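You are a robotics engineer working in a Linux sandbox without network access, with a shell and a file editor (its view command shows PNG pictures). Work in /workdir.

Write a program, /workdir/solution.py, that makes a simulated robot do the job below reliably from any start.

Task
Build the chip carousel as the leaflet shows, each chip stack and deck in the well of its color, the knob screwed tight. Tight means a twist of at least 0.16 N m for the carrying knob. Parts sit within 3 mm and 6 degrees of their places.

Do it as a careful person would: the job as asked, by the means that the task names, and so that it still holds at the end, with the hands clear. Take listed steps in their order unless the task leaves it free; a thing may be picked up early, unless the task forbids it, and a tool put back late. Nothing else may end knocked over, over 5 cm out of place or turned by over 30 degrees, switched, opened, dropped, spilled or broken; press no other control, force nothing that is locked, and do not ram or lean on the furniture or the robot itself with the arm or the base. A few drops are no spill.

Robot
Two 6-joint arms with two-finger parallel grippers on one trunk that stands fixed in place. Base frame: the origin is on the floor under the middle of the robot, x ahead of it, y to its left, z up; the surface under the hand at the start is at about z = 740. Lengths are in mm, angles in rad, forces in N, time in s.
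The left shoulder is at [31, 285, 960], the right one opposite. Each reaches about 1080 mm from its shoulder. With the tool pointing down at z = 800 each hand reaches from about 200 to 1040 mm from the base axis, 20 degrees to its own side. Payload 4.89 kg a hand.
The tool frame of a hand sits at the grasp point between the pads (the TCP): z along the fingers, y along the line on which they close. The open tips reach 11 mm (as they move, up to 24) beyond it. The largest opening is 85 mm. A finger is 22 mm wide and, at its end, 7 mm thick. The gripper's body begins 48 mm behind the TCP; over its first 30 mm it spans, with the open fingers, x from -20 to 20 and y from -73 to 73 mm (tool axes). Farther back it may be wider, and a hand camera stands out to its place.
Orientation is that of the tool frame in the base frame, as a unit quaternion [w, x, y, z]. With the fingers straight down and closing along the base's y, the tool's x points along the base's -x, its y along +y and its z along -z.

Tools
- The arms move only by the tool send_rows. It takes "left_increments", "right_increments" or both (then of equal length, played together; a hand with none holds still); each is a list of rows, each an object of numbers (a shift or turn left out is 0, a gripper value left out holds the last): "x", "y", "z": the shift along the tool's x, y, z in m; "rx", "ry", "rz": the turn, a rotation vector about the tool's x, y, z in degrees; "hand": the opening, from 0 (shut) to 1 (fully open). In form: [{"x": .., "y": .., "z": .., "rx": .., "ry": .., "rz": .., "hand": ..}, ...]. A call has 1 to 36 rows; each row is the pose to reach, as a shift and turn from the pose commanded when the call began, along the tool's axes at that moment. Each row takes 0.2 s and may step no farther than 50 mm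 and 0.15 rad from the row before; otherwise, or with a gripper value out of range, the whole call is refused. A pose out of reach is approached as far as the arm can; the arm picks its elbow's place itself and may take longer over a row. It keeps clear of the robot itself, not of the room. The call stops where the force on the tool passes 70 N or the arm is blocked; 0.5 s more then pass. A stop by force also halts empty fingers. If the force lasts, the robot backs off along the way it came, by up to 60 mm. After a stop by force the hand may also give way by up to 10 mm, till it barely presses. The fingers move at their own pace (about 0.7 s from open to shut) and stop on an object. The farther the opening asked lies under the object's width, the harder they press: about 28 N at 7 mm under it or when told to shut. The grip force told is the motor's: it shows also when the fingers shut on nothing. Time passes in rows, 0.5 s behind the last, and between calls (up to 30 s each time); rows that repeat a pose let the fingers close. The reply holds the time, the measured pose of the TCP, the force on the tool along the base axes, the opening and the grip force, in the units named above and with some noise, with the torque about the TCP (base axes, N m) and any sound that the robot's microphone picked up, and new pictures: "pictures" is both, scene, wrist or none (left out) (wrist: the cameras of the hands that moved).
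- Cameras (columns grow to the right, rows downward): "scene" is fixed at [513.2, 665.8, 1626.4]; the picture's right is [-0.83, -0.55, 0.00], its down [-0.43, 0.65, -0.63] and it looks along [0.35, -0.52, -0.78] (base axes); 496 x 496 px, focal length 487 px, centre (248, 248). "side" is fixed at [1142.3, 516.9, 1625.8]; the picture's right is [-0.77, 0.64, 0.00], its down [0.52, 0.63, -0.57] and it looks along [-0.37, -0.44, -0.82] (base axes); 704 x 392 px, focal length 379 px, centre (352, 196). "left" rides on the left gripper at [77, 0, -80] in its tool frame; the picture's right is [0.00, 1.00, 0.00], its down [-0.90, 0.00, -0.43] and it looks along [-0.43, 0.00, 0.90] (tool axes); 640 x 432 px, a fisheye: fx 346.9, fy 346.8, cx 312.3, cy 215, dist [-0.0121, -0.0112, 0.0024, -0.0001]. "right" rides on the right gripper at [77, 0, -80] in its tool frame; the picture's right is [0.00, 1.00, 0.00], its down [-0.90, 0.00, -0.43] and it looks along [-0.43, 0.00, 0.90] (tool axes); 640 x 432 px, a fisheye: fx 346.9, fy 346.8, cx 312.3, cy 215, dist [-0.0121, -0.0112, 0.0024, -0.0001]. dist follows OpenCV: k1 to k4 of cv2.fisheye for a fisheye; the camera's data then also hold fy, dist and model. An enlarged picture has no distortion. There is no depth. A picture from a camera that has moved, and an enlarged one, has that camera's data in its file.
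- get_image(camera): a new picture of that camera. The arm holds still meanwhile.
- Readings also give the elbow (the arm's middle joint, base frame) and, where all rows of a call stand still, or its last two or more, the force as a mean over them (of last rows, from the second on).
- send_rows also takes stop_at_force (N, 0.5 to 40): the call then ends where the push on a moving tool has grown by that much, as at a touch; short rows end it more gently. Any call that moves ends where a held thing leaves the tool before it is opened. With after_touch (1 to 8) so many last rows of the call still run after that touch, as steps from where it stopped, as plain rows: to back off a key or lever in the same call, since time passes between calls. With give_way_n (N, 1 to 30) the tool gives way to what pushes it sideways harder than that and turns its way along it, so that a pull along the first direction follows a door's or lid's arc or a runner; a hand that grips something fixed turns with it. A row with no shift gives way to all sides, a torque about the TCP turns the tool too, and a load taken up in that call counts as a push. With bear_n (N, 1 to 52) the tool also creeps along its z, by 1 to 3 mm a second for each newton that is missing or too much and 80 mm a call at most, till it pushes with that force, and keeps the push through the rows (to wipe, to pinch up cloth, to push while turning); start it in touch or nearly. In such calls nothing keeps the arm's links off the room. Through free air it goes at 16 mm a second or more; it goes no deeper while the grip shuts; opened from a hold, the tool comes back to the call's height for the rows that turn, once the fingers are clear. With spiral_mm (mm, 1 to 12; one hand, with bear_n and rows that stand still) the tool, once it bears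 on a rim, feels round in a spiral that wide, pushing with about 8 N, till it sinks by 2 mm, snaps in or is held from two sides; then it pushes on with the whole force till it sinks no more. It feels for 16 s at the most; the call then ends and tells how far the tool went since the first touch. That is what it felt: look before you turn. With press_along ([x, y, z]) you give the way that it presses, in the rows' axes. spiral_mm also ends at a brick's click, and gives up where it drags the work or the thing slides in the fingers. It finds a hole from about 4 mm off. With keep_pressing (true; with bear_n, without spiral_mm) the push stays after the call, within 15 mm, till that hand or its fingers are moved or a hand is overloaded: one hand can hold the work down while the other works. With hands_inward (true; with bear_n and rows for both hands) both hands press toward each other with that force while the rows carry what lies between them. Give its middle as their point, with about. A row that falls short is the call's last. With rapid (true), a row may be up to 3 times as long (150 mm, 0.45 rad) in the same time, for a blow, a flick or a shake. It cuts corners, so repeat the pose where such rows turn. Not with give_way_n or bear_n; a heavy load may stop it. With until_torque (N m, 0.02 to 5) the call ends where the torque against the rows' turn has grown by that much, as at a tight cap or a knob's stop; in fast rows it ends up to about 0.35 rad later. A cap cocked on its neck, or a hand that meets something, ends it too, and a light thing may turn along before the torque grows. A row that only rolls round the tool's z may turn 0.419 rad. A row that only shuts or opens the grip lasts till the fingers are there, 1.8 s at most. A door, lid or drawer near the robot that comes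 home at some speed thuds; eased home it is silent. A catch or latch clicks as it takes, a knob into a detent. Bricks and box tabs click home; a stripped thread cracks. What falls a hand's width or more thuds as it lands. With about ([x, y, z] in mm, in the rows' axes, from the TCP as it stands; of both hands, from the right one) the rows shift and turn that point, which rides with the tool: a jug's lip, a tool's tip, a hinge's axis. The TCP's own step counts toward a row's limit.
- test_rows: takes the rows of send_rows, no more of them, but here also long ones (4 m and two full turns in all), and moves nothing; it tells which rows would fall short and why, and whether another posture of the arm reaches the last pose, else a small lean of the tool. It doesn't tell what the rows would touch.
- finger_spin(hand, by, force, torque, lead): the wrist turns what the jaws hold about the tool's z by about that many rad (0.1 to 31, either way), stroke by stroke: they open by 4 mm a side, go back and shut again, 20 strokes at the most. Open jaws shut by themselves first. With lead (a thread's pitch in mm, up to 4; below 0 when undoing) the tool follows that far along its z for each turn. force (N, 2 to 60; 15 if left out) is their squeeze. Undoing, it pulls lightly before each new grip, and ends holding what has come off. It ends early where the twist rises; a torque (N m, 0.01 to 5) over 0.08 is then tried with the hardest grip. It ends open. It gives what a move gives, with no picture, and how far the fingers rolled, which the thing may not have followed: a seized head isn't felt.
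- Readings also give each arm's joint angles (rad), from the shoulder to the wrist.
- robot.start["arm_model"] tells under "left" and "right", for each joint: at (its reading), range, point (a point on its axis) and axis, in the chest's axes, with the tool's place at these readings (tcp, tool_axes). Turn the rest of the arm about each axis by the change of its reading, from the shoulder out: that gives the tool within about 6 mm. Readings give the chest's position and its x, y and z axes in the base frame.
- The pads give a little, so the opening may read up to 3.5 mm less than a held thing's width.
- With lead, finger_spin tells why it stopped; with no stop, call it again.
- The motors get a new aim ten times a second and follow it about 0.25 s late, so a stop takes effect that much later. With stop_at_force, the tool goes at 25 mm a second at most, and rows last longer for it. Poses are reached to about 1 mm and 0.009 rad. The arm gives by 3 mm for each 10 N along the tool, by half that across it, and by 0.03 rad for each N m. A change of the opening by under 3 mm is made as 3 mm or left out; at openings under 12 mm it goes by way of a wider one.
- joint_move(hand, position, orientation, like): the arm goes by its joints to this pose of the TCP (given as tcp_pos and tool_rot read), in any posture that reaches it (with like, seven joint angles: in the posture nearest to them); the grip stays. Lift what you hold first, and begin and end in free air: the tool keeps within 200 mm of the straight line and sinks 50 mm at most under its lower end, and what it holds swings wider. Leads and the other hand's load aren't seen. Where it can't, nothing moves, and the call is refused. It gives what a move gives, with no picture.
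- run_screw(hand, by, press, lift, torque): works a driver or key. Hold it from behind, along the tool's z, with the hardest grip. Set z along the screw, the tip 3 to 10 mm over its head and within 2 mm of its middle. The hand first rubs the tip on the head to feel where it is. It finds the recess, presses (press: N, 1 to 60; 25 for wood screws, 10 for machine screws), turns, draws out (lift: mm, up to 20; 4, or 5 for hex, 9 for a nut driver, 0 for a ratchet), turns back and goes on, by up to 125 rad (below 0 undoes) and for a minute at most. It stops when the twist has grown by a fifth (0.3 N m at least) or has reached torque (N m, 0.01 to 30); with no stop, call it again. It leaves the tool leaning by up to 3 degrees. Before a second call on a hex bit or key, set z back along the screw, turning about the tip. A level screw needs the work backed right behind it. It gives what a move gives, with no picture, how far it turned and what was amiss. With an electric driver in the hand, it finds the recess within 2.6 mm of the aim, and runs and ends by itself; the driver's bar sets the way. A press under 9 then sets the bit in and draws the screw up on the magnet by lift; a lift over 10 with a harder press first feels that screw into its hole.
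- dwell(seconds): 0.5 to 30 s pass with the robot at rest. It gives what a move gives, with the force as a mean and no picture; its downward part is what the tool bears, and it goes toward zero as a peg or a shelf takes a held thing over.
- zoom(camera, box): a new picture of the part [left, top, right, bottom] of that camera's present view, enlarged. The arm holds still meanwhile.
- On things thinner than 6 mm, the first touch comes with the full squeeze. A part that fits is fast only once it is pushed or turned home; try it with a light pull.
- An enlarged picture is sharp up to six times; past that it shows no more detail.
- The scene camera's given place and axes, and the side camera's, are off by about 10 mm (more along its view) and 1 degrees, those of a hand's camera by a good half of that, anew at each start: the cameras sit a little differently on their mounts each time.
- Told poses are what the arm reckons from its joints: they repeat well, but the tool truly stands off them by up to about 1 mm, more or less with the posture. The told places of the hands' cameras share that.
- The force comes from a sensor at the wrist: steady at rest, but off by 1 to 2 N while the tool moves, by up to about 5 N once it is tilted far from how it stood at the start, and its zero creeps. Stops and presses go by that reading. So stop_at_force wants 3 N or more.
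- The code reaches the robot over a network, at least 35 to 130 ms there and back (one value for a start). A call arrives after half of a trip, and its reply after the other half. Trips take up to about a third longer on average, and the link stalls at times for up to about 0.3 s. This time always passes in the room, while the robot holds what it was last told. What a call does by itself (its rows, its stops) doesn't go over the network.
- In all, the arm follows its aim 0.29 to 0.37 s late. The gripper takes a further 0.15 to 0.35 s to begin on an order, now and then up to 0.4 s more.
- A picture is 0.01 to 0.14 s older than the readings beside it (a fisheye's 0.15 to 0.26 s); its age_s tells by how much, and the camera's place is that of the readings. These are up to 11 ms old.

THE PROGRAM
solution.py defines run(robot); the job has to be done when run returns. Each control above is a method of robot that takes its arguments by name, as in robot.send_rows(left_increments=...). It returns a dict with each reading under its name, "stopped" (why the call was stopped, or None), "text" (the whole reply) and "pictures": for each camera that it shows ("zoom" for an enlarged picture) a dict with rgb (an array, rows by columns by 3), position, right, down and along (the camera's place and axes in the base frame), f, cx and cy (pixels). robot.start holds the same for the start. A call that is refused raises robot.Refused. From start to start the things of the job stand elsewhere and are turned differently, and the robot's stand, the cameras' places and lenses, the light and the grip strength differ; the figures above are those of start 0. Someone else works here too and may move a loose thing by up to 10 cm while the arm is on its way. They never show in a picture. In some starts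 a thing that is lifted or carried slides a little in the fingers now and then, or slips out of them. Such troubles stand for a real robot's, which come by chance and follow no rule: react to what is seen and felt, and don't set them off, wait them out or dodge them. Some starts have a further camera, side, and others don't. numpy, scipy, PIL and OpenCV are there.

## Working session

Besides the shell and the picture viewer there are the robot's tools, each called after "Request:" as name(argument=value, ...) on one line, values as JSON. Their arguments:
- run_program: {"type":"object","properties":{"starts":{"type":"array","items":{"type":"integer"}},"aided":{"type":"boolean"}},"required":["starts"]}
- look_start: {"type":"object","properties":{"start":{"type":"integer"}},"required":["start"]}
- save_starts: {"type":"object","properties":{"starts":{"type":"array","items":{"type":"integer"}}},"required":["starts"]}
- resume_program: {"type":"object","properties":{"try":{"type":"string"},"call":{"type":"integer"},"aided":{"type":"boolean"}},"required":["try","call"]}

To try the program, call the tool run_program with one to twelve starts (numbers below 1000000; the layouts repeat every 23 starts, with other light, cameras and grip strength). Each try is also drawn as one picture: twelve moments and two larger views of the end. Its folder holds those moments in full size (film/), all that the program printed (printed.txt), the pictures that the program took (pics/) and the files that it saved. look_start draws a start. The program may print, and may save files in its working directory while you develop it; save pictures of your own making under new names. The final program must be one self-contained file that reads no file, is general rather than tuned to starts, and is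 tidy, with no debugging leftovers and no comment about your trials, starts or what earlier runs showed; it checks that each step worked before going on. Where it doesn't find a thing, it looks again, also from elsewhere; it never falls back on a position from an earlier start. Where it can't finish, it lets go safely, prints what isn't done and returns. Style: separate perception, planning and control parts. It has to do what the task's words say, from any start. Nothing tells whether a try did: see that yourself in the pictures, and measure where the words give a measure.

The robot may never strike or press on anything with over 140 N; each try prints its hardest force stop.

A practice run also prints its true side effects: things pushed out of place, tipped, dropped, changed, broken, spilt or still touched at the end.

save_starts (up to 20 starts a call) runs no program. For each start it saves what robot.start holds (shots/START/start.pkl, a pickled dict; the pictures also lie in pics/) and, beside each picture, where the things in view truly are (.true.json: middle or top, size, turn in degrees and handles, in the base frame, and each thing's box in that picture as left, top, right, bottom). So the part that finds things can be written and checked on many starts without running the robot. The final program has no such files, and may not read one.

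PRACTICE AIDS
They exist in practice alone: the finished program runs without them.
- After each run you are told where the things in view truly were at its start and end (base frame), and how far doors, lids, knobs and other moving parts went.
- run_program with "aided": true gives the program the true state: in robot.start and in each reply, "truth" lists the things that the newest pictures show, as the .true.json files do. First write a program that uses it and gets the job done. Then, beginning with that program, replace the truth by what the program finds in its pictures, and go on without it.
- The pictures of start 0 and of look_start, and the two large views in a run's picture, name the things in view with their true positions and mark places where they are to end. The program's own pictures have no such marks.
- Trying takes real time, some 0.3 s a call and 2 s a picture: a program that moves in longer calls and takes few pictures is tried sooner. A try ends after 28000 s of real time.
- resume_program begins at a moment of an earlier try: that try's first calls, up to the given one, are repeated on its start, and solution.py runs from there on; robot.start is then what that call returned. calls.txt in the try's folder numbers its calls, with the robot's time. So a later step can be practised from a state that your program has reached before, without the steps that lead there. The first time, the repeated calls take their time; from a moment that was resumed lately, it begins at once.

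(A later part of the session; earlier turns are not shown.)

```bash
cd /workdir && cat src/c1_fit.py src/c2_find.py
```

```text
# ======================================================================================================
# Perception
# ======================================================================================================

class Mount:
    """Where a hand's camera truly sits in the tool frame."""

    def __init__(self):
        self.frame = CAMERA_MOUNT


class View:
    """A hand camera's picture together with the tool's pose and the fingers' opening at that time."""

    def __init__(self, picture, tcp, opening, mount):
        axes = np.array([picture["right"], picture["down"], picture["along"]]).T
        self.tool = pose(Rotation.from_matrix(axes @ CAMERA_MOUNT[:3, :3].T).as_matrix(), tcp)
        self.mount, self.opening, self.rgb = mount, opening, picture["rgb"]
        self.focus = np.array([picture["f"], picture.get("fy", picture["f"])])
        self.centre = np.array([picture["cx"], picture["cy"]]) - 0.5
        self.bend = picture["dist"] if picture.get("model") == "fisheye" else None
        self.size = np.array(self.rgb.shape[1::-1])
        self.tone = cv2.GaussianBlur(np.sqrt(self.rgb.astype(np.float32)), (0, 0), 0.9)
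        self.fingers = [solid.moved(self.tool) for solid in finger_solids(opening)]

    @property
    def camera(self):
        return self.tool @ self.mount.frame

    @property
    def eye(self):
        return self.camera[:3, 3]

    def pixels_of(self, local):
        """Pixels of points given in the camera's frame."""
        if self.bend is None:
            scale = 1 / np.maximum(local[..., 2], 1e-3)
        else:
            off = np.hypot(local[..., 0], local[..., 1]) + 1e-9
            angle = np.arctan2(off, local[..., 2])
            scale = angle * np.polyval([*self.bend[::-1], 1.0], angle ** 2) / off
        return self.centre + self.focus * local[..., :2] * scale[..., None]

    def project(self, points):
        camera = self.camera
        return self.pixels_of((points - camera[:3, 3]) @ camera[:3, :3])

    def shows(self, points, blockers=(), border=3.0):
        """Whether the points lie in the picture with neither the fingers nor the blockers in the way."""
        pixels, eye = self.project(points), self.eye
        seen = ((pixels > border) & (pixels < self.size - 1 - border)).all(axis=-1)
        near = points + 2.0 * unit(eye - points)
        for solid in [*self.fingers, *blockers]:
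            seen &= ~solid.hides(eye, near, 0.7)
        return seen


def sample(image, pixels):
    """The image's values at the pixels, interpolated."""
    flat = pixels.reshape(-1, 2).astype(np.float32)
    padded = np.resize(flat, (len(flat) // 512 + 1, 512, 2))
    values = cv2.remap(image, padded, None, cv2.INTER_LINEAR, borderMode=cv2.BORDER_REPLICATE)
    return values.reshape(-1, *image.shape[2:])[:len(flat)].reshape(pixels.shape[:-1] + image.shape[2:])


def nudge(change):
    """The pose change of a shift and a rotation vector (or of many)."""
    return pose(turn(change[..., 3:]), change[..., :3])


class EdgeScan:
    """Brightness and colour steps in one view, along short lines across the edges of a posed shape."""

    STEP = 0.5

    def __init__(self, view, shape, frame, reach, blockers=(), past_fingers=False):
        table = shape.edges_seen_from(carry(inverse(frame), [view.eye])[0])
        if not past_fingers:
            table = table[view.shows(carry(frame, table[:, 0]), blockers)]
        self.view, self.points = view, table[:, 0]
        world = carry(frame, self.points)
        self.pixels = view.project(world)
        along, across = (view.project(world + 0.3 * unit(table[:, i]) @ frame[:3, :3].T) - self.pixels for i in (1, 2))
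        along = unit(along)
        self.normal = along[:, ::-1] * [-1, 1]
        self.normal *= np.where(dot(self.normal, across) < 0, -1, 1)[:, None]
        self.mm = np.linalg.norm(world - view.eye, axis=1) / view.focus[0]
        if not len(table):
            self.offsets, self.strength, self.peaks = np.zeros(3), np.zeros((0, 3)), np.zeros((0, 3))
            return
        count = int((reach / np.median(self.mm) + 2) / self.STEP)
        offsets = np.arange(-count - 1, count + 2) * self.STEP
        lines = self.pixels[:, None] + offsets[:, None] * self.normal[:, None]
        tone = sum(sample(view.tone, lines + k * along[:, None]) for k in (-2.4, -0.8, 0.8, 2.4)) / 4
        steps, contrast = tone[:, :-2] - tone[:, 2:], table[:, 3]
        self.strength = np.where(contrast.any(axis=1)[:, None], np.maximum(dot(steps, contrast[:, None]), 0),
                                 np.linalg.norm(steps, axis=-1)).astype(np.float32)
        self.offsets = offsets[1:-1]
        is_peak = self.strength >= cv2.dilate(self.strength, np.ones((1, 5), np.uint8))
        is_peak[:, [0, -1]] = False
        self.peaks = is_peak * self.strength ** 2 / (self.strength ** 2 + 0.25 ** 2)

    def motion(self, frames, mount=None):
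        """How far the edges move across themselves, in pixels, if the shape has other poses."""
        camera = self.view.camera if mount is None else self.view.tool @ mount
        return dot(self.view.pixels_of(carry(inverse(camera) @ frames, self.points)) - self.pixels, self.normal)

    def votes(self, motions, blur):
        """For each row of motions, the sum of edge evidence within about blur (mm) of the moved edges."""
        if not len(self.points):
            return np.zeros(len(motions))
        width = blur / np.median(self.mm) / self.STEP + 1
        near = np.zeros_like(self.peaks)
        for k in range(-int(2 * width), int(2 * width) + 1):
            near = np.maximum(near, np.roll(self.peaks, k, axis=1) * math.exp(-0.5 * (k / width) ** 2))
        near -= near.mean(axis=1, keepdims=True)
        index = np.clip(np.rint((motions - self.offsets[0]) / self.STEP), 0, len(self.offsets) - 1).astype(int)
        return near[np.arange(len(near)), index].sum(axis=-1)

    def match(self, window):
        """Take for each line the clearest step near the expected place: its offset (pixels) and its weight."""
        rows = np.arange(len(self.points))
        nearness = np.exp(-0.5 * (self.offsets * self.mm[:, None] / (window + 0.7 * self.mm[:, None])) ** 2)
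        best = np.clip((self.peaks * self.strength ** 0.25 * nearness).argmax(axis=1), 1, len(self.offsets) - 2)
        before, at, after = (self.strength[rows, best + k] for k in (-1, 0, 1))
        self.found = self.offsets[best] + self.STEP * np.clip(0.5 * (before - after) / (before - 2 * at + after - 1e-9), -1, 1)
        self.weight = self.peaks[rows, best]
        return self


class Freedom:
    """How a pose is expected to differ from a guess: spreads of the shift and the turn about given axes."""

    def __init__(self, guess, axes, spread):
        self.guess, self.axes, self.spread = guess, axes, np.asarray(spread, float)

    def frames(self, amounts):
        """The poses that lie so many spreads from the guess."""
        return self.axes @ nudge(amounts * self.spread) @ inverse(self.axes) @ self.guess


def on_table(shape, guess, shift, twist=0.08, height=0.4):
    """The freedom of a part that rests on a level surface."""
    upright = shape.is_round and abs(guess[2, 2]) > 0.9
    return Freedom(guess, pose(place=carry(guess, [shape.middle])[0]), [shift, shift, height, 0, 0, 0 if upright else twist])


def adjust(scans, freedom, amounts, tolerance, mount=None):
    """Robust least squares of matched edges over a part's pose and, if a freedom is given, a camera's mount."""
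    def errors(x):
        mounts = None if mount is None else mount.frames(x[..., 6:])
        return np.concatenate([(s.motion(freedom.frames(x[..., :6]), mounts) - s.found) * s.mm for s in scans], axis=-1)

    trust = np.concatenate([s.weight / (0.1 + 0.3 * s.mm) ** 2 * min(1.0, 40 / max(len(s.mm), 1)) for s in scans])
    probes = np.vstack([np.zeros(len(amounts)), 0.01 * np.eye(len(amounts))])
    for _ in range(4):
        values = errors(amounts + probes)
        slopes = (values[1:] - values[0]) / 0.01
        weighted = slopes * trust / (1 + (values[0] / tolerance) ** 2) ** 2
        amounts = amounts - np.linalg.solve(weighted @ slopes.T + np.eye(len(amounts)), weighted @ values[0] + amounts)
    return amounts


def fit_pose(views, shape, freedom, blockers=(), past_fingers=False):
    """The pose that lays the shape's edges on those in the views, the share of its edges that is borne out,
    and the number of edge points in sight."""
    amounts, draws = np.zeros(6), np.random.default_rng(0).normal(size=(2500, 6))
    draws[0] = 0
    extent = np.linalg.norm(freedom.spread * [1, 1, 1, shape.radius, shape.radius, shape.radius]) / 1.5

    def scan(reach):
        return [EdgeScan(v, shape, freedom.frames(amounts), reach, blockers, past_fingers) for v in views]

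    for scale in [s for s in (1.0, 0.3, 0.1) if s * extent > 0.6]:
        scans, votes = scan(2.5 * scale * extent + 1), 0
        for s in scans:
            slopes = s.motion(freedom.frames(amounts + 0.01 * np.eye(6))) / 0.01
            votes = votes + s.votes(scale * draws @ slopes, 0.15 * scale * extent + 0.1)
        amounts = amounts + scale * draws[np.argmax(votes)]
    for window in (1.2, 0.7, 0.4):
        scans = [s.match(window) for s in scan(2.5 * window)]
        amounts = adjust(scans, freedom, amounts, window)
    frame = freedom.frames(amounts)
    close = np.concatenate([s.weight * (np.abs(s.motion(frame) - s.found) < 0.7 + 0.35 / s.mm) for s in scans])
    return frame, close.sum() / max(len(close), 1), len(close)


def fit_mount(views, shape, guess, blockers=()):
    """Set the mount of the views' camera from pictures of one part taken from all round; returns the part's pose."""
    mount = views[0].mount
    scans = [EdgeScan(v, shape, fit_pose([v], shape, on_table(shape, guess, 6, height=4), blockers)[0], 2, blockers)
             .match(0.6) for v in views]
    seat = Freedom(CAMERA_MOUNT, CAMERA_MOUNT, [6, 6, 6, 0.012, 0.012, 0.012])
    freedom, amounts = on_table(shape, guess, 10, height=1.0), np.zeros(12)
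    for window in (30, 3, 1.0, 0.6, 0.4):
        amounts = adjust(scans, freedom, amounts, window, seat)
        mount.frame = seat.frames(amounts[6:])
        if window < 3:
            scans = [EdgeScan(v, shape, freedom.frames(amounts[:6]), 2, blockers).match(window) for v in views]
    return freedom.frames(amounts[:6])


# A tone is a range of brightness, redness and blueness, each as a log ratio to the table round about.
TONES = {
    "red": ((-0.8, 0.14, -0.08), (1.0, 2.0, 0.4)),
    "blue": ((-0.7, -0.6, 0.19), (1.0, -0.05, 1.0)),
    "green": ((-0.9, -1.0, -0.35), (0.5, -0.09, 0.08)),
    "yellow": ((-0.5, -0.06, -1.5), (1.0, 0.12, -0.12)),
    "white": ((-0.3, -0.1, 0.07), (1.0, 0.04, 0.22)),
    "black": ((-3.0, -0.08, -0.05), (-0.28, 0.08, 0.2)),
    "gold": ((-0.7, 0.09, -1.5), (0.6, 0.35, -0.3)),
    "brown": ((-3.0, 0.12, -0.5), (-0.35, 0.7, 0.05)),
    "light": ((0.12, -0.06, -0.03), (1.0, 0.04, 0.1)),
    "paper": ((0.0, -0.06, -0.06), (1.0, 0.06, 0.08)),
    "plain": ((-0.3, -0.05, -0.05), (0.15, 0.05, 0.05)),
    "dark": ((-3.0, -2.0, -2.0), (-0.4, 2.0, 2.0)),
}
# The way in which each well's colour differs from the drum's wood, in redness and blueness.
WELL_HUES = {"white": (-0.4, 0.3), "red": (1.0, 0.1), "blue": (-0.4, 1.0), "green": (-1.0, -0.2),
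             "yellow": (0.0, -1.0), "black": (0.0, 0.0)}
WORK_AREA = np.array([[330.0, -600.0], [1200.0, 780.0]])


def tints(view):
    """Brightness, redness and blueness of each pixel, against the bare table near it."""
    def split(log):
        return np.stack([log.max(axis=-1), log[..., 0] - log[..., 1], log[..., 2] - log[..., 1]], axis=-1)

    rgb = cv2.GaussianBlur(view.rgb.astype(np.float32), (0, 0), 0.8)
    spots = grid(np.arange(450, 1000, 12.0), np.arange(-450, 650, 12.0), [TABLE_Z])
    spots = spots[view.shows(spots)]
    shown = sample(rgb, view.project(spots)) if len(spots) > 50 else rgb[::8, ::8].reshape(-1, 3)
    log = np.log(rgb / np.percentile(shown, 60, axis=0).astype(np.float32) + 0.08) - math.log(1.08)
    log = np.where(rgb > 247, log.max(axis=-1, keepdims=True), log)  # a clipped channel is brighter than it reads
    small, table = cv2.resize(log, None, fx=0.125, fy=0.125, interpolation=cv2.INTER_AREA), 0.0
    for limit, width in ((0.45, 8), (0.2, 5), (0.12, 4)):
        bare = (np.abs(split(small - table)) < [limit, 0.05, 0.06]).all(axis=-1).astype(np.float32)
        table = (cv2.GaussianBlur(small * bare[..., None], (0, 0), width)
                 / (cv2.GaussianBlur(bare, (0, 0), width)[..., None] + 1e-3))
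    return split(log - cv2.resize(np.maximum(table, -0.25), tuple(view.size)))


class ToneMap:
    """Where a view shows each tone, and which of its pixels count: not the fingers', nor those of masked solids."""

    def __init__(self, view, masked=()):
        self.view, values = view, tints(view)
        self.shows = {name: cv2.GaussianBlur(cv2.inRange(values, *span).astype(np.float32) / 255, (0, 0), 1.3)
                      for name, span in TONES.items()}
        self.shows.update(redness=values[..., 1], blueness=values[..., 2])
        self.counts = np.pad(np.ones(view.size[::-1] - 4, np.uint8), 2)
        self.mask([*view.fingers, *masked])

    def mask(self, solids):
        for solid in solids:
            local = carry(inverse(self.view.camera), solid.skin(max(solid.half) / 3))
            if (local[:, 2] > 5).any():
                outline = cv2.convexHull(np.rint(self.view.pixels_of(local[local[:, 2] > 5])).astype(np.int32))
                cv2.fillConvexPoly(self.counts, outline, 0)

    def lookup(self, points):
        """The points' pixels as flat indices, and how much each counts."""
        u, v = np.moveaxis(np.clip(self.view.project(points) + 0.5, 0, self.view.size - 1).astype(np.int32), -1, 0)
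        way = (self.view.eye - points).astype(np.float32)
        return v * int(self.view.size[0]) + u, self.counts[v, u] * np.minimum(350.0 ** 2 / dot(way, way), 1.5)


def tone_share(maps, tone, points):
    """How much the views, taken together, show a tone at each point."""
    seen = [(m.shows[tone], *m.lookup(points)) for m in maps]
    return sum(image.take(at) * weight for image, at, weight in seen) / (sum(s[2] for s in seen) + 0.1)


class Overhead:
    """The views' tones laid onto level planes, so that a part can be tried at all spots of an area at once."""

    def __init__(self, maps, part, area):
        self.maps, self.part, self.cell = maps, part, float(np.clip(part.shape.radius / 8, 4, 8))
        self.margin = int(max(np.linalg.norm(p.points, axis=1).max() for p in part.shape.patches) / self.cell) + 2
        self.counts = ((area[1] - area[0]) / self.cell).astype(int) + 1
        axes = [low + self.cell * np.arange(-self.margin, n + self.margin) for low, n in zip(area[0], self.counts)]
        self.plane = grid(*axes, [TABLE_Z]).reshape(len(axes[0]), -1, 3)
        self.spots = self.window(self.plane, 0, 0).reshape(-1, 3)
        self.ways = [unit(m.view.eye - self.plane - 30 * UP).astype(np.float32) for m in maps]
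        self.levels, self.layers = {}, {}

    def window(self, layer, x, y):
        return layer[self.margin + x:, self.margin + y:][:self.counts[0], :self.counts[1]]

    def layer(self, tone, z, normal):
        """Weighted hits of a tone, and the weights, for a surface with that normal all over a level plane."""
        if z not in self.levels:
            self.levels[z] = [m.lookup(self.plane + z * self.cell * UP) for m in self.maps]
        if (tone, z, normal) not in self.layers:
            hits = weights = 0
            for tones, way, (at, weight) in zip(self.maps, self.ways, self.levels[z]):
                if any(normal):
                    weight = weight * np.clip(way @ (3 * unit(np.float32(normal))) - 0.5, 0, 1)
                hits, weights = hits + weight * tones.shows[tone].take(at), weights + weight
            self.layers[tone, z, normal] = np.stack([hits, weights], axis=-1)
        return self.layers[tone, z, normal]

    def likeness(self, attitude):
        """From 0 to 1 at each spot: how well the views agree with the part's patches, the part so posed there."""
        logs = []
        for patch in self.part.shape.patches:
            cells = np.rint(carry(attitude, patch.points) / self.cell).astype(int)
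            normals = np.rint(1.2 * patch.normals @ attitude[:3, :3].T).astype(int)
            sums = sum(self.window(self.layer(self.part.tone_of(patch), z, tuple(normal)), x, y)
                       for (x, y, z), normal in zip(cells, normals) if normal[2] >= 0) / len(cells)
            hits = sums[..., 0] if patch.wanted else sums[..., 1] - sums[..., 0]
            logs.append(np.log(np.maximum(hits, 0) / (sums[..., 1] + 0.03) + 0.01))
        return np.exp(np.mean(logs, axis=0)).ravel()


def turned_rests(shape, rests):
    """The resting attitudes, each turned to all the headings that look different."""
    step = math.radians(np.clip(900 / shape.radius, 5, 15))
    return [pose(yawed(yaw)) @ rest for rest in rests for yaw in
            ([0.0] if shape.is_round and abs(rest[2, 2]) > 0.99 else np.arange(0, shape.period, step))]


def search(maps, part, attitudes, solids, area=WORK_AREA):
    """The likeliest poses of a part in an area, best first, each with its likeness; none lies in the solids."""
    overhead, shape, found = Overhead(maps, part, area), part.shape, []
    core = np.vstack([shape.middle, (shape.middle + 3 * shape.skin[::len(shape.skin) // 12]) / 4])
    scores = np.array([overhead.likeness(attitude) for attitude in attitudes])
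    axes = np.array(attitudes)[:, :3, 2]
    for _ in range(150):
        attitude, spot = np.unravel_index(scores.argmax(), scores.shape)
        frame, score = shifted(attitudes[attitude], overhead.spots[spot]), scores[attitude, spot]
        if len(found) == 4 or score < 0.3:
            break
        is_free = all(solid.distance(carry(frame, core)).min() > -2 for solid in solids)
        found += [(frame, score)] * is_free
        near = np.linalg.norm(overhead.spots - overhead.spots[spot], axis=1) < (25 if is_free else 10)
        scores[np.ix_(axes @ axes[attitude] > 0.8, near)] = 0
    return found


def turned_by_colour(maps, frame):
    """The drum's pose, turned so that its wells' colours lie where the views show them."""
    frames = frame @ pose(yawed(np.radians(np.arange(0, 360, 3))))
    scores = 0
    for colour, at in WELLS.items():
        points = carry(frames, np.vstack([ring(8) * r + [*at, z] for r, z in ((6, 20), (14, 30))]))
        hues = [tone_share(maps, hue, points).mean(axis=1) for hue in ("redness", "blueness")]
        scores += np.dot(WELL_HUES[colour], hues)
    return frames[scores.argmax()]


def label_lead(view, frame):
    """Above 0 where a stack's label reads upright in its frame: of the two lines, the upper is the longer."""
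    eye = carry(inverse(frame), [view.eye])[0]
    around = ring(240, math.atan2(eye[1], eye[0]) - np.pi / 3)[:80] * 19.6
    points = carry(frame, np.vstack([around + z * UP for z in (2, 3, 4, 5, 6, -2, -3, -4, -5, -6, 11, -11)]))
    if not view.shows(points).all():
        return 0.0
    tone = sample(view.tone, view.project(points)).sum(axis=-1).reshape(12, 80)
    ink = np.maximum(0.97 - tone[:10] / tone[10:].min(axis=0), 0).reshape(2, 5, 80).mean(axis=1)
    upper, lower = sum(np.roll(ink, k, axis=1) for k in range(22)).min(axis=1) / (22 * ink.mean() + 1e-6)
    return upper - lower


def identify(maps, part, solids, area=WORK_AREA, attitudes=None):
    """The part's pose in an area where both its tones and its edges bear it out, or None."""
    shape, best, best_merit = part.shape, None, 0.0
    found = search(maps, part, turned_rests(shape, shape.rests) if attitudes is None else attitudes, solids, area)
    for frame, score in [f for f in found if f[1] > max(0.55, 0.8 * found[0][1])]:
        if shape is DRUM:
            frame = turned_by_colour(maps, frame)
        points = carry(frame, shape.skin[::len(shape.skin) // 20])
        views = sorted((m.view for m in maps),
                       key=lambda v: -v.shows(points, solids).mean() / np.linalg.norm(v.eye - points[0]))[:2]
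        frame, support, count = fit_pose(views, shape, on_table(shape, frame, 4, min(0.12, 8 / shape.radius)), solids)
        merit = score * support * (1.15 if frame[2, 2] > 0.9 and shape is KNOB else 1.0)
        if support > 0.25 and count > 20 and merit > best_merit:
            best, best_merit = frame, merit
    return best
```

```bash
cd /workdir && cat src/d1_kinematics.py src/d2_plan.py
```

```text
# ======================================================================================================
# Planning
# ======================================================================================================

class Arm:
    """One arm's kinematics in its elbow-up posture; the link lengths come from the robot's own model."""

    JOINTS = [0, 1, 3, 4, 5, 6]
    LEAST_BEND = 0.16

    def __init__(self, side, start):
        model = start["arm_model"][side]
        point, axis = np.array(model["point"]), np.array(model["axis"])
        self.side, self.sign = side, -np.sign(axis[0][2])
        self.base = point[0] + start["chest position"]
        across = axis[1]

        def length(a, b):
            return np.linalg.norm((a - b) - across * np.dot(a - b, across))

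        self.upper, self.fore = length(point[3], point[1]), length(point[4], point[3])
        self.wrist = abs(np.dot(point[6] - point[5], axis[5]))
        self.offset = abs(np.dot(point[5] - point[0], across))
        self.hand = np.dot(model["tcp"] - point[5], model["tool_axes"][2])
        self.low, self.high = np.array(model["range"])[self.JOINTS].T + [[0.04], [-0.04]]
        self.low[2], self.low[4] = self.LEAST_BEND, 0.35
        self.high[4] = np.pi - 0.35

    def solve(self, tools):
        """Joint angles for tool poses, and whether each pose is within reach and range."""
        x, z = tools[..., :3, 0], tools[..., :3, 2]
        centre = tools[..., :3, 3] - self.hand * z - self.base
        flat = np.maximum(np.hypot(centre[..., 0], centre[..., 1]), self.offset)
        heading = np.arctan2(centre[..., 1], centre[..., 0]) + self.sign * np.arcsin(self.offset / flat)
        ahead = np.stack([np.cos(heading), np.sin(heading), 0 * heading], axis=-1)
        across = np.cross(UP, ahead)
        link = unit(np.cross(z, across))
        out, up = dot(centre - self.wrist * link, ahead), (centre - self.wrist * link)[..., 2]
        cosine = (out ** 2 + up ** 2 - self.upper ** 2 - self.fore ** 2) / (2 * self.upper * self.fore)
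        elbow = np.arccos(np.clip(cosine, -1, 1))
        shoulder = np.arctan2(out, up) - np.arctan2(self.fore * np.sin(elbow), self.upper + self.fore * np.cos(elbow))
        pitch = np.arctan2(-link[..., 2], dot(link, ahead))
        joints = np.stack([-self.sign * heading, shoulder, elbow, shoulder + elbow - pitch,
                           np.pi / 2 + self.sign * np.arcsin(np.clip(dot(z, across), -1, 1)),
                           self.sign * np.arctan2(dot(x, np.cross(z, link)), -dot(x, link))], axis=-1)
        return joints, ((joints >= self.low) & (joints <= self.high)).all(axis=-1)

    def forward(self, joints):
        """Tool poses for joint angles, and points along the arm from the elbow to the wrist's centre."""
        q = [joints[..., i, None] for i in range(6)]
        ahead = np.concatenate([np.cos(q[0]), -self.sign * np.sin(q[0]), 0 * q[0]], axis=-1)
        across = np.cross(UP, ahead)
        elbow = self.base + self.upper * (np.sin(q[1]) * ahead + np.cos(q[1]) * UP)
        wrist = elbow + self.fore * (np.sin(q[1] + q[2]) * ahead + np.cos(q[1] + q[2]) * UP)
        link = np.cos(q[1] + q[2] - q[3]) * ahead - np.sin(q[1] + q[2] - q[3]) * UP
        knee = wrist - self.sign * self.offset * across
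        centre = knee + self.wrist * link
        z = np.sin(q[4]) * np.cross(across, link) - self.sign * np.cos(q[4]) * across
        x = self.sign * np.sin(q[5]) * np.cross(z, link) - np.cos(q[5]) * link
        tools = pose(np.stack([x, np.cross(z, x), z], axis=-1), centre + self.hand * z)
        points = [elbow + (wrist - elbow) * t for t in (0, 0.25, 0.5, 0.75, 1)]
        return tools, np.stack(points + [(wrist + knee) / 2, knee, (knee + centre) / 2, centre], axis=-2)


AMPLE_ROOM = 30.0
TILTS = np.radians([0] + [s * t for t in (10, 20, 30, 35, 40, 45, 50, 55, 60, 65) for s in (-1, 1)])


def least_gap(points, radii, solids):
    """For each row of points with radii, the least distance from the solids, up to AMPLE_ROOM."""
    gaps = np.full(len(points), AMPLE_ROOM)
    low, high = (points - radii[:, None]).min(axis=1), (points + radii[:, None]).max(axis=1)
    for solid in solids:
        rows = np.flatnonzero(((low < solid.bounds[1] + gaps[:, None]) & (high > solid.bounds[0] - gaps[:, None])).all(axis=1))
        row, column = np.nonzero(points[rows, :, 2] - radii < solid.bounds[1][2] + AMPLE_ROOM)
        np.minimum.at(gaps, rows[row], solid.distance(points[rows[row], column]) - radii[column])
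    return gaps


def tilt_of(tools):
    return np.arccos(np.clip(-tools[..., 2, 2], -1, 1))


def strain(joints):
    """A cost that grows as a posture nears full stretch, a flat wrist or the end of the hand's roll."""
    return (4 * np.maximum(0.7 - joints[..., 2], 0) ** 2 + 0.3 * (joints[..., 4] - np.pi / 2) ** 2
            + 0.03 * joints[..., 5] ** 2 + 2 * np.maximum(np.abs(joints[..., 5]) - 2.5, 0) ** 2)


class Reach:
    """Where an arm can go among solids, with its fingers so far open and a load given as points in the tool frame."""

    LINK_RADII = np.array([65.0] * 5 + [60.0] * 4)

    def __init__(self, arm, solids, opening, load=np.zeros((0, 3))):
        self.arm, self.solids = arm, solids
        self.body = np.vstack([hand_points(round(opening)), np.c_[load, np.zeros(len(load))]])

    def room(self, joints):
        """For each posture, the least distance from the solids and that from the table."""
        tools, links = self.arm.forward(joints)
        points = np.concatenate([carry(tools, self.body[:, :3]), links], axis=1)
        radii = np.r_[self.body[:, 3], self.LINK_RADII]
        return least_gap(points, radii, self.solids), (points[..., 2] - radii).min(axis=1) - TABLE_Z

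    def room_above(self, tools, rise):
        """The least room from the solids on the way straight up from each pose; below 0 where that is barred."""
        room = np.full(len(tools), AMPLE_ROOM)
        for share in (0.0, 1.0, 0.5, 0.25, 0.75):
            joints, is_reached = self.arm.solve(shifted(tools, np.multiply.outer(share * rise, UP)))
            room[~is_reached] = -1
            rows = np.flatnonzero(room > 0)
            gaps, heights = self.room(joints[rows])
            room[rows] = np.where(heights > 0.5, np.minimum(room[rows], gaps), -1)
        return room

    def between(self, stops):
        """Postures on straight lines in joint space through the stops, in steps that one row may take."""
        path = []
        for a, b in zip(stops, stops[1:]):
            tools = self.arm.forward(np.linspace(a, b, 21))[0]
            steps = inverse(tools[:-1]) @ tools[1:]
            size = max(np.linalg.norm(steps[:, :3, 3], axis=1).max() / 36,
                       np.linalg.norm(turn_vector(steps[:, :3, :3]), axis=1).max() / 0.12)
            path += list(np.linspace(a, b, int(20 * size) + 2)[1:])

    def route(self, start, goal):
        """Tool poses that lead clear of everything from the start to the goal, by a low way if there is one."""
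        ends, is_reached = self.arm.solve(np.array([start, goal]))
        if not is_reached[1]:
            return None
        wanted = min(20.0, np.min(self.room(ends)) - 1.0)
        lowest = min(start[2, 3], goal[2, 3])
        for pull, rise in itertools.product((0.0, 0.15, 0.4), (None, 25, 60, 100, 150, 210, 280, 350)):
            vias = np.array([start, goal])
            vias[:, 2, 3] = np.maximum(vias[:, 2, 3], lowest + (rise or 0))
            vias[:, :2, 3] += pull * (self.arm.base[:2] + [420, 0] - vias[:, :2, 3])
            joints, is_reached = self.arm.solve(vias)
            if rise is None or is_reached.all():
                path = self.between([ends[0], *([] if rise is None else joints), ends[1]])
                halfway = (np.vstack([ends[:1], path[:-1]]) + path) / 2
                if np.min(self.room(np.vstack([path, halfway]))) >= wanted:
                    return self.arm.forward(path)[0]
        return None


def arm_solids(arm, tool):
    """Boxes round an arm that stands still."""
    links = arm.forward(arm.solve(tool)[0])[1]
    return [box(point - 75, point + 75) for point in links] + [box([-70, -80, -200], [100, 80, 25]).moved(tool)]


def camera_poses(target, distances, leans, headings):
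    """Tool poses whose camera looks at the target; lean is the angle of its line of sight from straight down."""
    distance, lean, heading = grid(distances, leans, headings).T
    pitch = math.acos(CAMERA_MOUNT[2, 2]) - 0.12 - lean
    tools = pose(yawed(heading) @ turn(np.outer(pitch, Y_AXIS)) @ TOOL_DOWN)
    sight = (yawed(heading) @ turn(np.outer(-lean, Y_AXIS)))[:, :, 2]
    return shifted(tools, target + distance[:, None] * sight - tools[:, :3, :3] @ CAMERA_MOUNT[:3, 3]), distance, lean


def share_in_sight(tool, points, solids):
    """The share of the points that a hand's camera would show."""
    camera = tool @ CAMERA_MOUNT
    local = carry(inverse(camera), points)
    is_seen = (np.abs(np.arctan2(local[:, :2], local[:, 2:])) < [0.8, 0.55]).all(axis=1)
    for solid in solids:
        is_seen &= ~solid.hides(camera[:3, 3], points)
    return is_seen.mean()


def viewpoint(reach, now, tools, costs, points, blockers, riding, avoid=()):
    """Of the tool poses, a clear one near the present that shows the points well; riding solids move with the tool.
    Returns it with its cost, or None."""
    joints, is_reached = reach.arm.solve(tools)
    costs = costs + strain(joints) + 0.25 * np.linalg.norm(joints - reach.arm.solve(now)[0], axis=1)
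    for tool in avoid:
        costs += 2.0 * (np.linalg.norm(tools[:, :3, 3] - tool[:3, 3], axis=1) < 170)
    rows = np.flatnonzero(is_reached)
    rows = rows[np.minimum(*reach.room(joints[rows])) > 22]
    best = None
    for row in rows[np.argsort(costs[rows])]:
        if best and costs[row] > best[1]:
            break
        hidden = 1 - share_in_sight(tools[row], points, blockers + [s.moved(tools[row]) for s in riding])
        if hidden < 0.8 and (not best or costs[row] + 4 * hidden < best[1]):
            best = tools[row], costs[row] + 4 * hidden
    return best


def orbit(reach, target):
    """Clear tool poses that look at a point from sides as different as the arm allows."""
    tools, _, _ = camera_poses(target, [330.0], [0.25, 0.55, 0.8], np.arange(-np.pi, np.pi, 0.3))
    joints, is_reached = reach.arm.solve(tools)
    is_fit = is_reached & (strain(joints) < 1.0) & (np.minimum(*reach.room(joints)) > 25) & (tools[:, 2, 3] > TABLE_Z + 185)
    tools, joints = tools[is_fit], joints[is_fit]
    if len(tools) < 20:
        return []
    chosen = [int(joints[:, 5].argmin())]
    while len(chosen) < 6:
        unlike = np.linalg.norm((tools[:, None, :3, :3] - tools[chosen, :3, :3]) * [1, 1, 2], axis=(2, 3)).min(axis=1)
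        chosen.append(int(unlike.argmax()))
    return list(tools[sorted(chosen, key=lambda i: joints[i, 5])])


def grasps(shape, frame):
    """Tool poses that hold a resting part with the closing axis level; with each, its grip and a cost."""
    tools, grips, costs = [], [], []
    for rank, grip in enumerate(shape.grips):
        if grip.axis is None and abs(frame[2, 2]) > 0.95:
            axes = ring(24)
        else:
            axis = unit(np.cross(UP, frame[:3, 2])) if grip.axis is None else frame[:3, :3] @ grip.axis
            axes = np.outer([-1, 1], axis)[:2 * (abs(axis[2]) < 0.5)]
        point = carry(frame, [grip.point])[0]
        overhang = np.linalg.norm((point - carry(frame, [shape.middle])[0])[:2])
        for axis in axes:
            down = unit(axis * axis[2] - UP)
            rotations = turn(np.outer(TILTS, axis)) @ np.stack([np.cross(axis, down), axis, down], axis=1)
            held = pose(rotations, point + rotations[:, :, 2] * (grip.depth - tip_reach(grip.width)))
            corners = carry(held, grid([-11, 11], [0], [tip_reach(grip.width)]))[..., 2].min(axis=1)
            floor = frame[2, 3] + grip.floor if frame[2, 2] > 0.95 else -np.inf
            tools += list(shifted(held, np.outer(np.maximum(max(floor, TABLE_Z + 1.5) - corners, 0), UP)))
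            grips += [grip] * len(TILTS)
            costs += [0.05 * rank + overhang / 40] * len(TILTS)
    return np.array(tools), grips, np.array(costs)


def top_of(shape, frames):
    return carry(frames, shape.skin[::3])[..., 2].max(axis=-1)


def bottom_of(shape, frames):
    return carry(frames, shape.skin[::3])[..., 2].min(axis=-1)


@dataclass
class Transfer:
    """One arm takes a part from the pose start, its tool at pick, and sets it to the pose end; the rises are
    those of the straight ways down to both."""
    side: str
    grip: Grip
    start: np.ndarray
    pick: np.ndarray
    end: np.ndarray
    pick_rise: float
    end_rise: float
    cost: float
    is_final: bool = False


def open_for(grip):
    """The opening in which the fingers pass by a part."""
    return min(grip.width + 16.0, FULL_OPENING)


def transfers(arm, shape, frame, ends, solids, entry, most_tilt, end_costs=0.0):
    """Ways in which an arm can move a part to one of the end poses, the best first, one for each end. On its way
    down to an end, the part's bottom starts above the height entry."""
    picks, grips, costs = grasps(shape, frame)
    joints, is_reached = arm.solve(picks)
    widths = np.array([open_for(grip) for grip in grips])
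    rises = np.maximum(top_of(shape, frame) + 55 - picks[:, 2, 3], 50)
    ends_rises = entry + 25 - bottom_of(shape, ends)
    holds = inverse(frame) @ picks

    def room_cost(tools, rise, rows, wanted):
        room = np.zeros(len(tools))
        for width in np.unique(widths[rows]):
            alike = widths[rows] == width
            room[alike] = Reach(arm, solids, width).room_above(tools[alike], rise[alike])
        return np.where(room > 0.8, (1.2 * np.maximum(1 - room / wanted, 0)) ** 2, np.inf)

    places = ends[None] @ holds[:, None]
    rows = np.flatnonzero(is_reached & (tilt_of(places) < most_tilt + 0.01).any(axis=1))
    own = [solid.moved(frame) for solid in shape.solids]
    rows = rows[np.array([least_gap(carry(picks[i:i + 1], hand_points(round(widths[i]))[:, :3]),
                                    np.zeros(len(hand_points(round(widths[i])))), own)[0] > 0.5 for i in rows], bool)]
    costs = costs[rows] + tilt_of(picks[rows]) ** 2 + strain(joints[rows]) + room_cost(picks[rows], rises[rows], rows, 14)
    rows, costs = rows[costs < np.inf], costs[costs < np.inf]
    places = places[rows]
    joints, is_reached = arm.solve(places)
    totals = costs[:, None] + tilt_of(places) ** 2 + strain(joints) + end_costs
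    totals[~is_reached | (tilt_of(places) > most_tilt + 0.01)] = np.inf
    row, end = np.unravel_index(np.argsort(totals, axis=None)[:np.isfinite(totals).sum()], totals.shape)
    firsts = np.sort(np.unique(np.round(places[row, end][:, :3].reshape(-1, 12) * 4), axis=0, return_index=True)[1])
    found = {}
    for start in range(0, min(len(firsts), 2400), 200):
        r, e = row[firsts[start:start + 200]], end[firsts[start:start + 200]]
        if found and totals[r[0], e[0]] > min(t.cost for t in found.values()):
            break
        for i, j, cost in zip(rows[r], e, totals[r, e] + room_cost(places[r, e], ends_rises[e], rows[r], 5 if entry > TABLE_Z + 100 else 14)):
            if cost < (found[j].cost if j in found else np.inf):
                found[j] = Transfer(arm.side, grips[i], frame, picks[i], ends[j], rises[i], ends_rises[j], cost)
    return sorted(found.values(), key=lambda transfer: transfer.cost)


def free_spots(outline, solids, radius, near):
    """Well spread spots inside an outline on the table with room for a part, each with a cost."""
    spots = grid(*(np.arange(low, high, 15.0) for low, high in zip(outline.min(axis=0), outline.max(axis=0))), [TABLE_Z + 3])
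    spots = spots[[cv2.pointPolygonTest(outline, (float(x), float(y)), False) > 0 for x, y, _ in spots]]
    room = np.min([solid.distance(spots) for solid in solids], axis=0) - radius
    costs = np.where(room > 15, (np.maximum(90 - room, 0) / 60) ** 2 + np.linalg.norm(spots[:, :2] - near[:2], axis=1) / 800, np.inf)
    chosen = []
    while len(chosen) < 14 and costs.min() < np.inf:
        chosen.append((spots[costs.argmin()] - 3 * UP, costs.min()))
        costs[np.linalg.norm(spots - chosen[-1][0], axis=1) < 70] = np.inf
    return chosen


@dataclass
class Seat:
    """Where a part belongs on the carousel: its pose there, the turns about its axis that do as well, the height at
    which it meets the first guide on its way down, and how far the hand may lean as it sets it in."""
    frame: np.ndarray
    turns: int
    entry: float
    most_tilt: float

    def ends(self, carousel):
        return carousel @ self.frame @ pose(yawed(np.arange(self.turns) * 2 * np.pi / self.turns))


def seat_of(part):
    drum = FOOT_TOP + RACE_HEIGHT
    if part.shape is STACK:
        return Seat(pose(place=[*WELLS[part.colour], drum + WELL_FLOOR + 41.5]), 24, drum + WELL_RIM, 0.36)
    if part.shape is DECK:
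        return Seat(pose(place=[*SLOTS[part.colour], drum + WELL_FLOOR + DECK_HALF[2]]), 2, drum + WELL_RIM, 0.4)
    height, most_tilt = {RACE: (FOOT_TOP, 1.15), DRUM: (drum, 0.4), COVER: (drum + TUBE_TOP, 0.8),
                         KNOB: (drum + TUBE_TOP + COVER_HEIGHT, 0.0)}[part.shape]
    return Seat(pose(place=height * UP), 24, SPINDLE_TOP, most_tilt)


def equivalents(shape, frame):
    """The poses that a resting part may as well be said to have, turned as its resting attitudes are."""
    axis = frame[:3, 2]
    if shape.is_round and abs(axis[2]) < 0.95:
        across = unit(np.cross(UP, axis))
        return [pose(np.stack([np.cross(across, axis), across, axis], axis=1), frame[:3, 3])]
    if shape is DECK:
        frames = [frame @ pose(np.diag(signs)) for signs in ((1, 1, 1), (1, -1, -1), (-1, 1, -1), (-1, -1, 1))]
        return [f for f in frames if (shape.rests[:, 2, :3] @ f[2, :3]).max() > 0.5][:1 if abs(axis[2]) > 0.9 else 2]
    return [frame]


class Planner:
    """Finds the next transfer on a part's way to its seat: straight there, or by way of the table."""

    STOP_COST = 0.8

    def __init__(self, arms, outline):
        self.arms, self.outline = arms, outline

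    def options(self, shape, frame, ends, solids, entry, most_tilt, end_costs, right_cost):
        found = [transfer for arm in self.arms if np.linalg.norm(frame[:2, 3] - arm.base[:2]) < 1150
                 for start in equivalents(shape, frame)
                 for transfer in transfers(arm, shape, start, ends, solids, entry, most_tilt,
                                           end_costs + right_cost * (arm.side == "right"))]
        return sorted(found, key=lambda transfer: transfer.cost)

    def to_seat(self, part, frame, carousel, solids):
        """The best transfer to the seat, if there is one. The left arm is preferred: it saves changing arms."""
        seat = seat_of(part)
        found = self.options(part.shape, frame, seat.ends(carousel), solids, TABLE_Z + SPINDLE_TOP, seat.most_tilt, 0.0, 1.2)
        return [replace(transfer, is_final=True) for transfer in found[:1]]

    def to_table(self, shape, frame, rests, solids, near):
        """Transfers to free spots, the best for each spot and attitude. A part is laid with its top toward the robot."""
        radius = np.linalg.norm((carry(rests, shape.skin) - carry(rests, [shape.middle]))[..., :2], axis=-1).max()
        spots = free_spots(self.outline, solids, radius, near)
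        if not spots:
            return []
        attitudes = (pose(yawed(np.arange(24) * np.pi / 12))[:, None] @ rests).reshape(-1, 4, 4)
        ends = np.concatenate([shifted(attitudes, spot) for spot, _ in spots])
        costs = np.repeat([cost for _, cost in spots], len(attitudes)) + 0.8 * (ends[:, 0, 2] + 1 - ends[:, 2, 2])
        found = self.options(shape, frame, ends, solids, TABLE_Z + 10, TILTS.max(), costs + self.STOP_COST, 0.2)
        return sorted({(*t.end[:2, 3].round(-1), t.end[2, 2].round()): t for t in found[::-1]}.values(), key=lambda t: t.cost)

    def next_transfer(self, part, frame, carousel, solids, most_stops=2):
        """The first transfer of a cheap way to the seat, with the whole way's cost; None if there is no way."""
        ways = self.to_seat(part, frame, carousel, solids)
        for stops in range(1, most_stops + 1):
            if ways and min(way.cost for way in ways) < 2.0 * stops:
                break
            rests = part.shape.rests[:1] if stops == 1 else part.shape.rests[1:]
            for first in self.to_table(part.shape, frame, rests, solids, (frame + carousel)[:3, 3] / 2)[:4] if len(rests) else ():
                if not ways or first.cost + 0.3 < min(way.cost for way in ways):
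                    then = self.next_transfer(part, first.end, carousel, solids, stops - 1)
                    ways += [replace(first, cost=first.cost + then.cost)] if then else []
        return min(ways, key=lambda way: way.cost, default=None)
```

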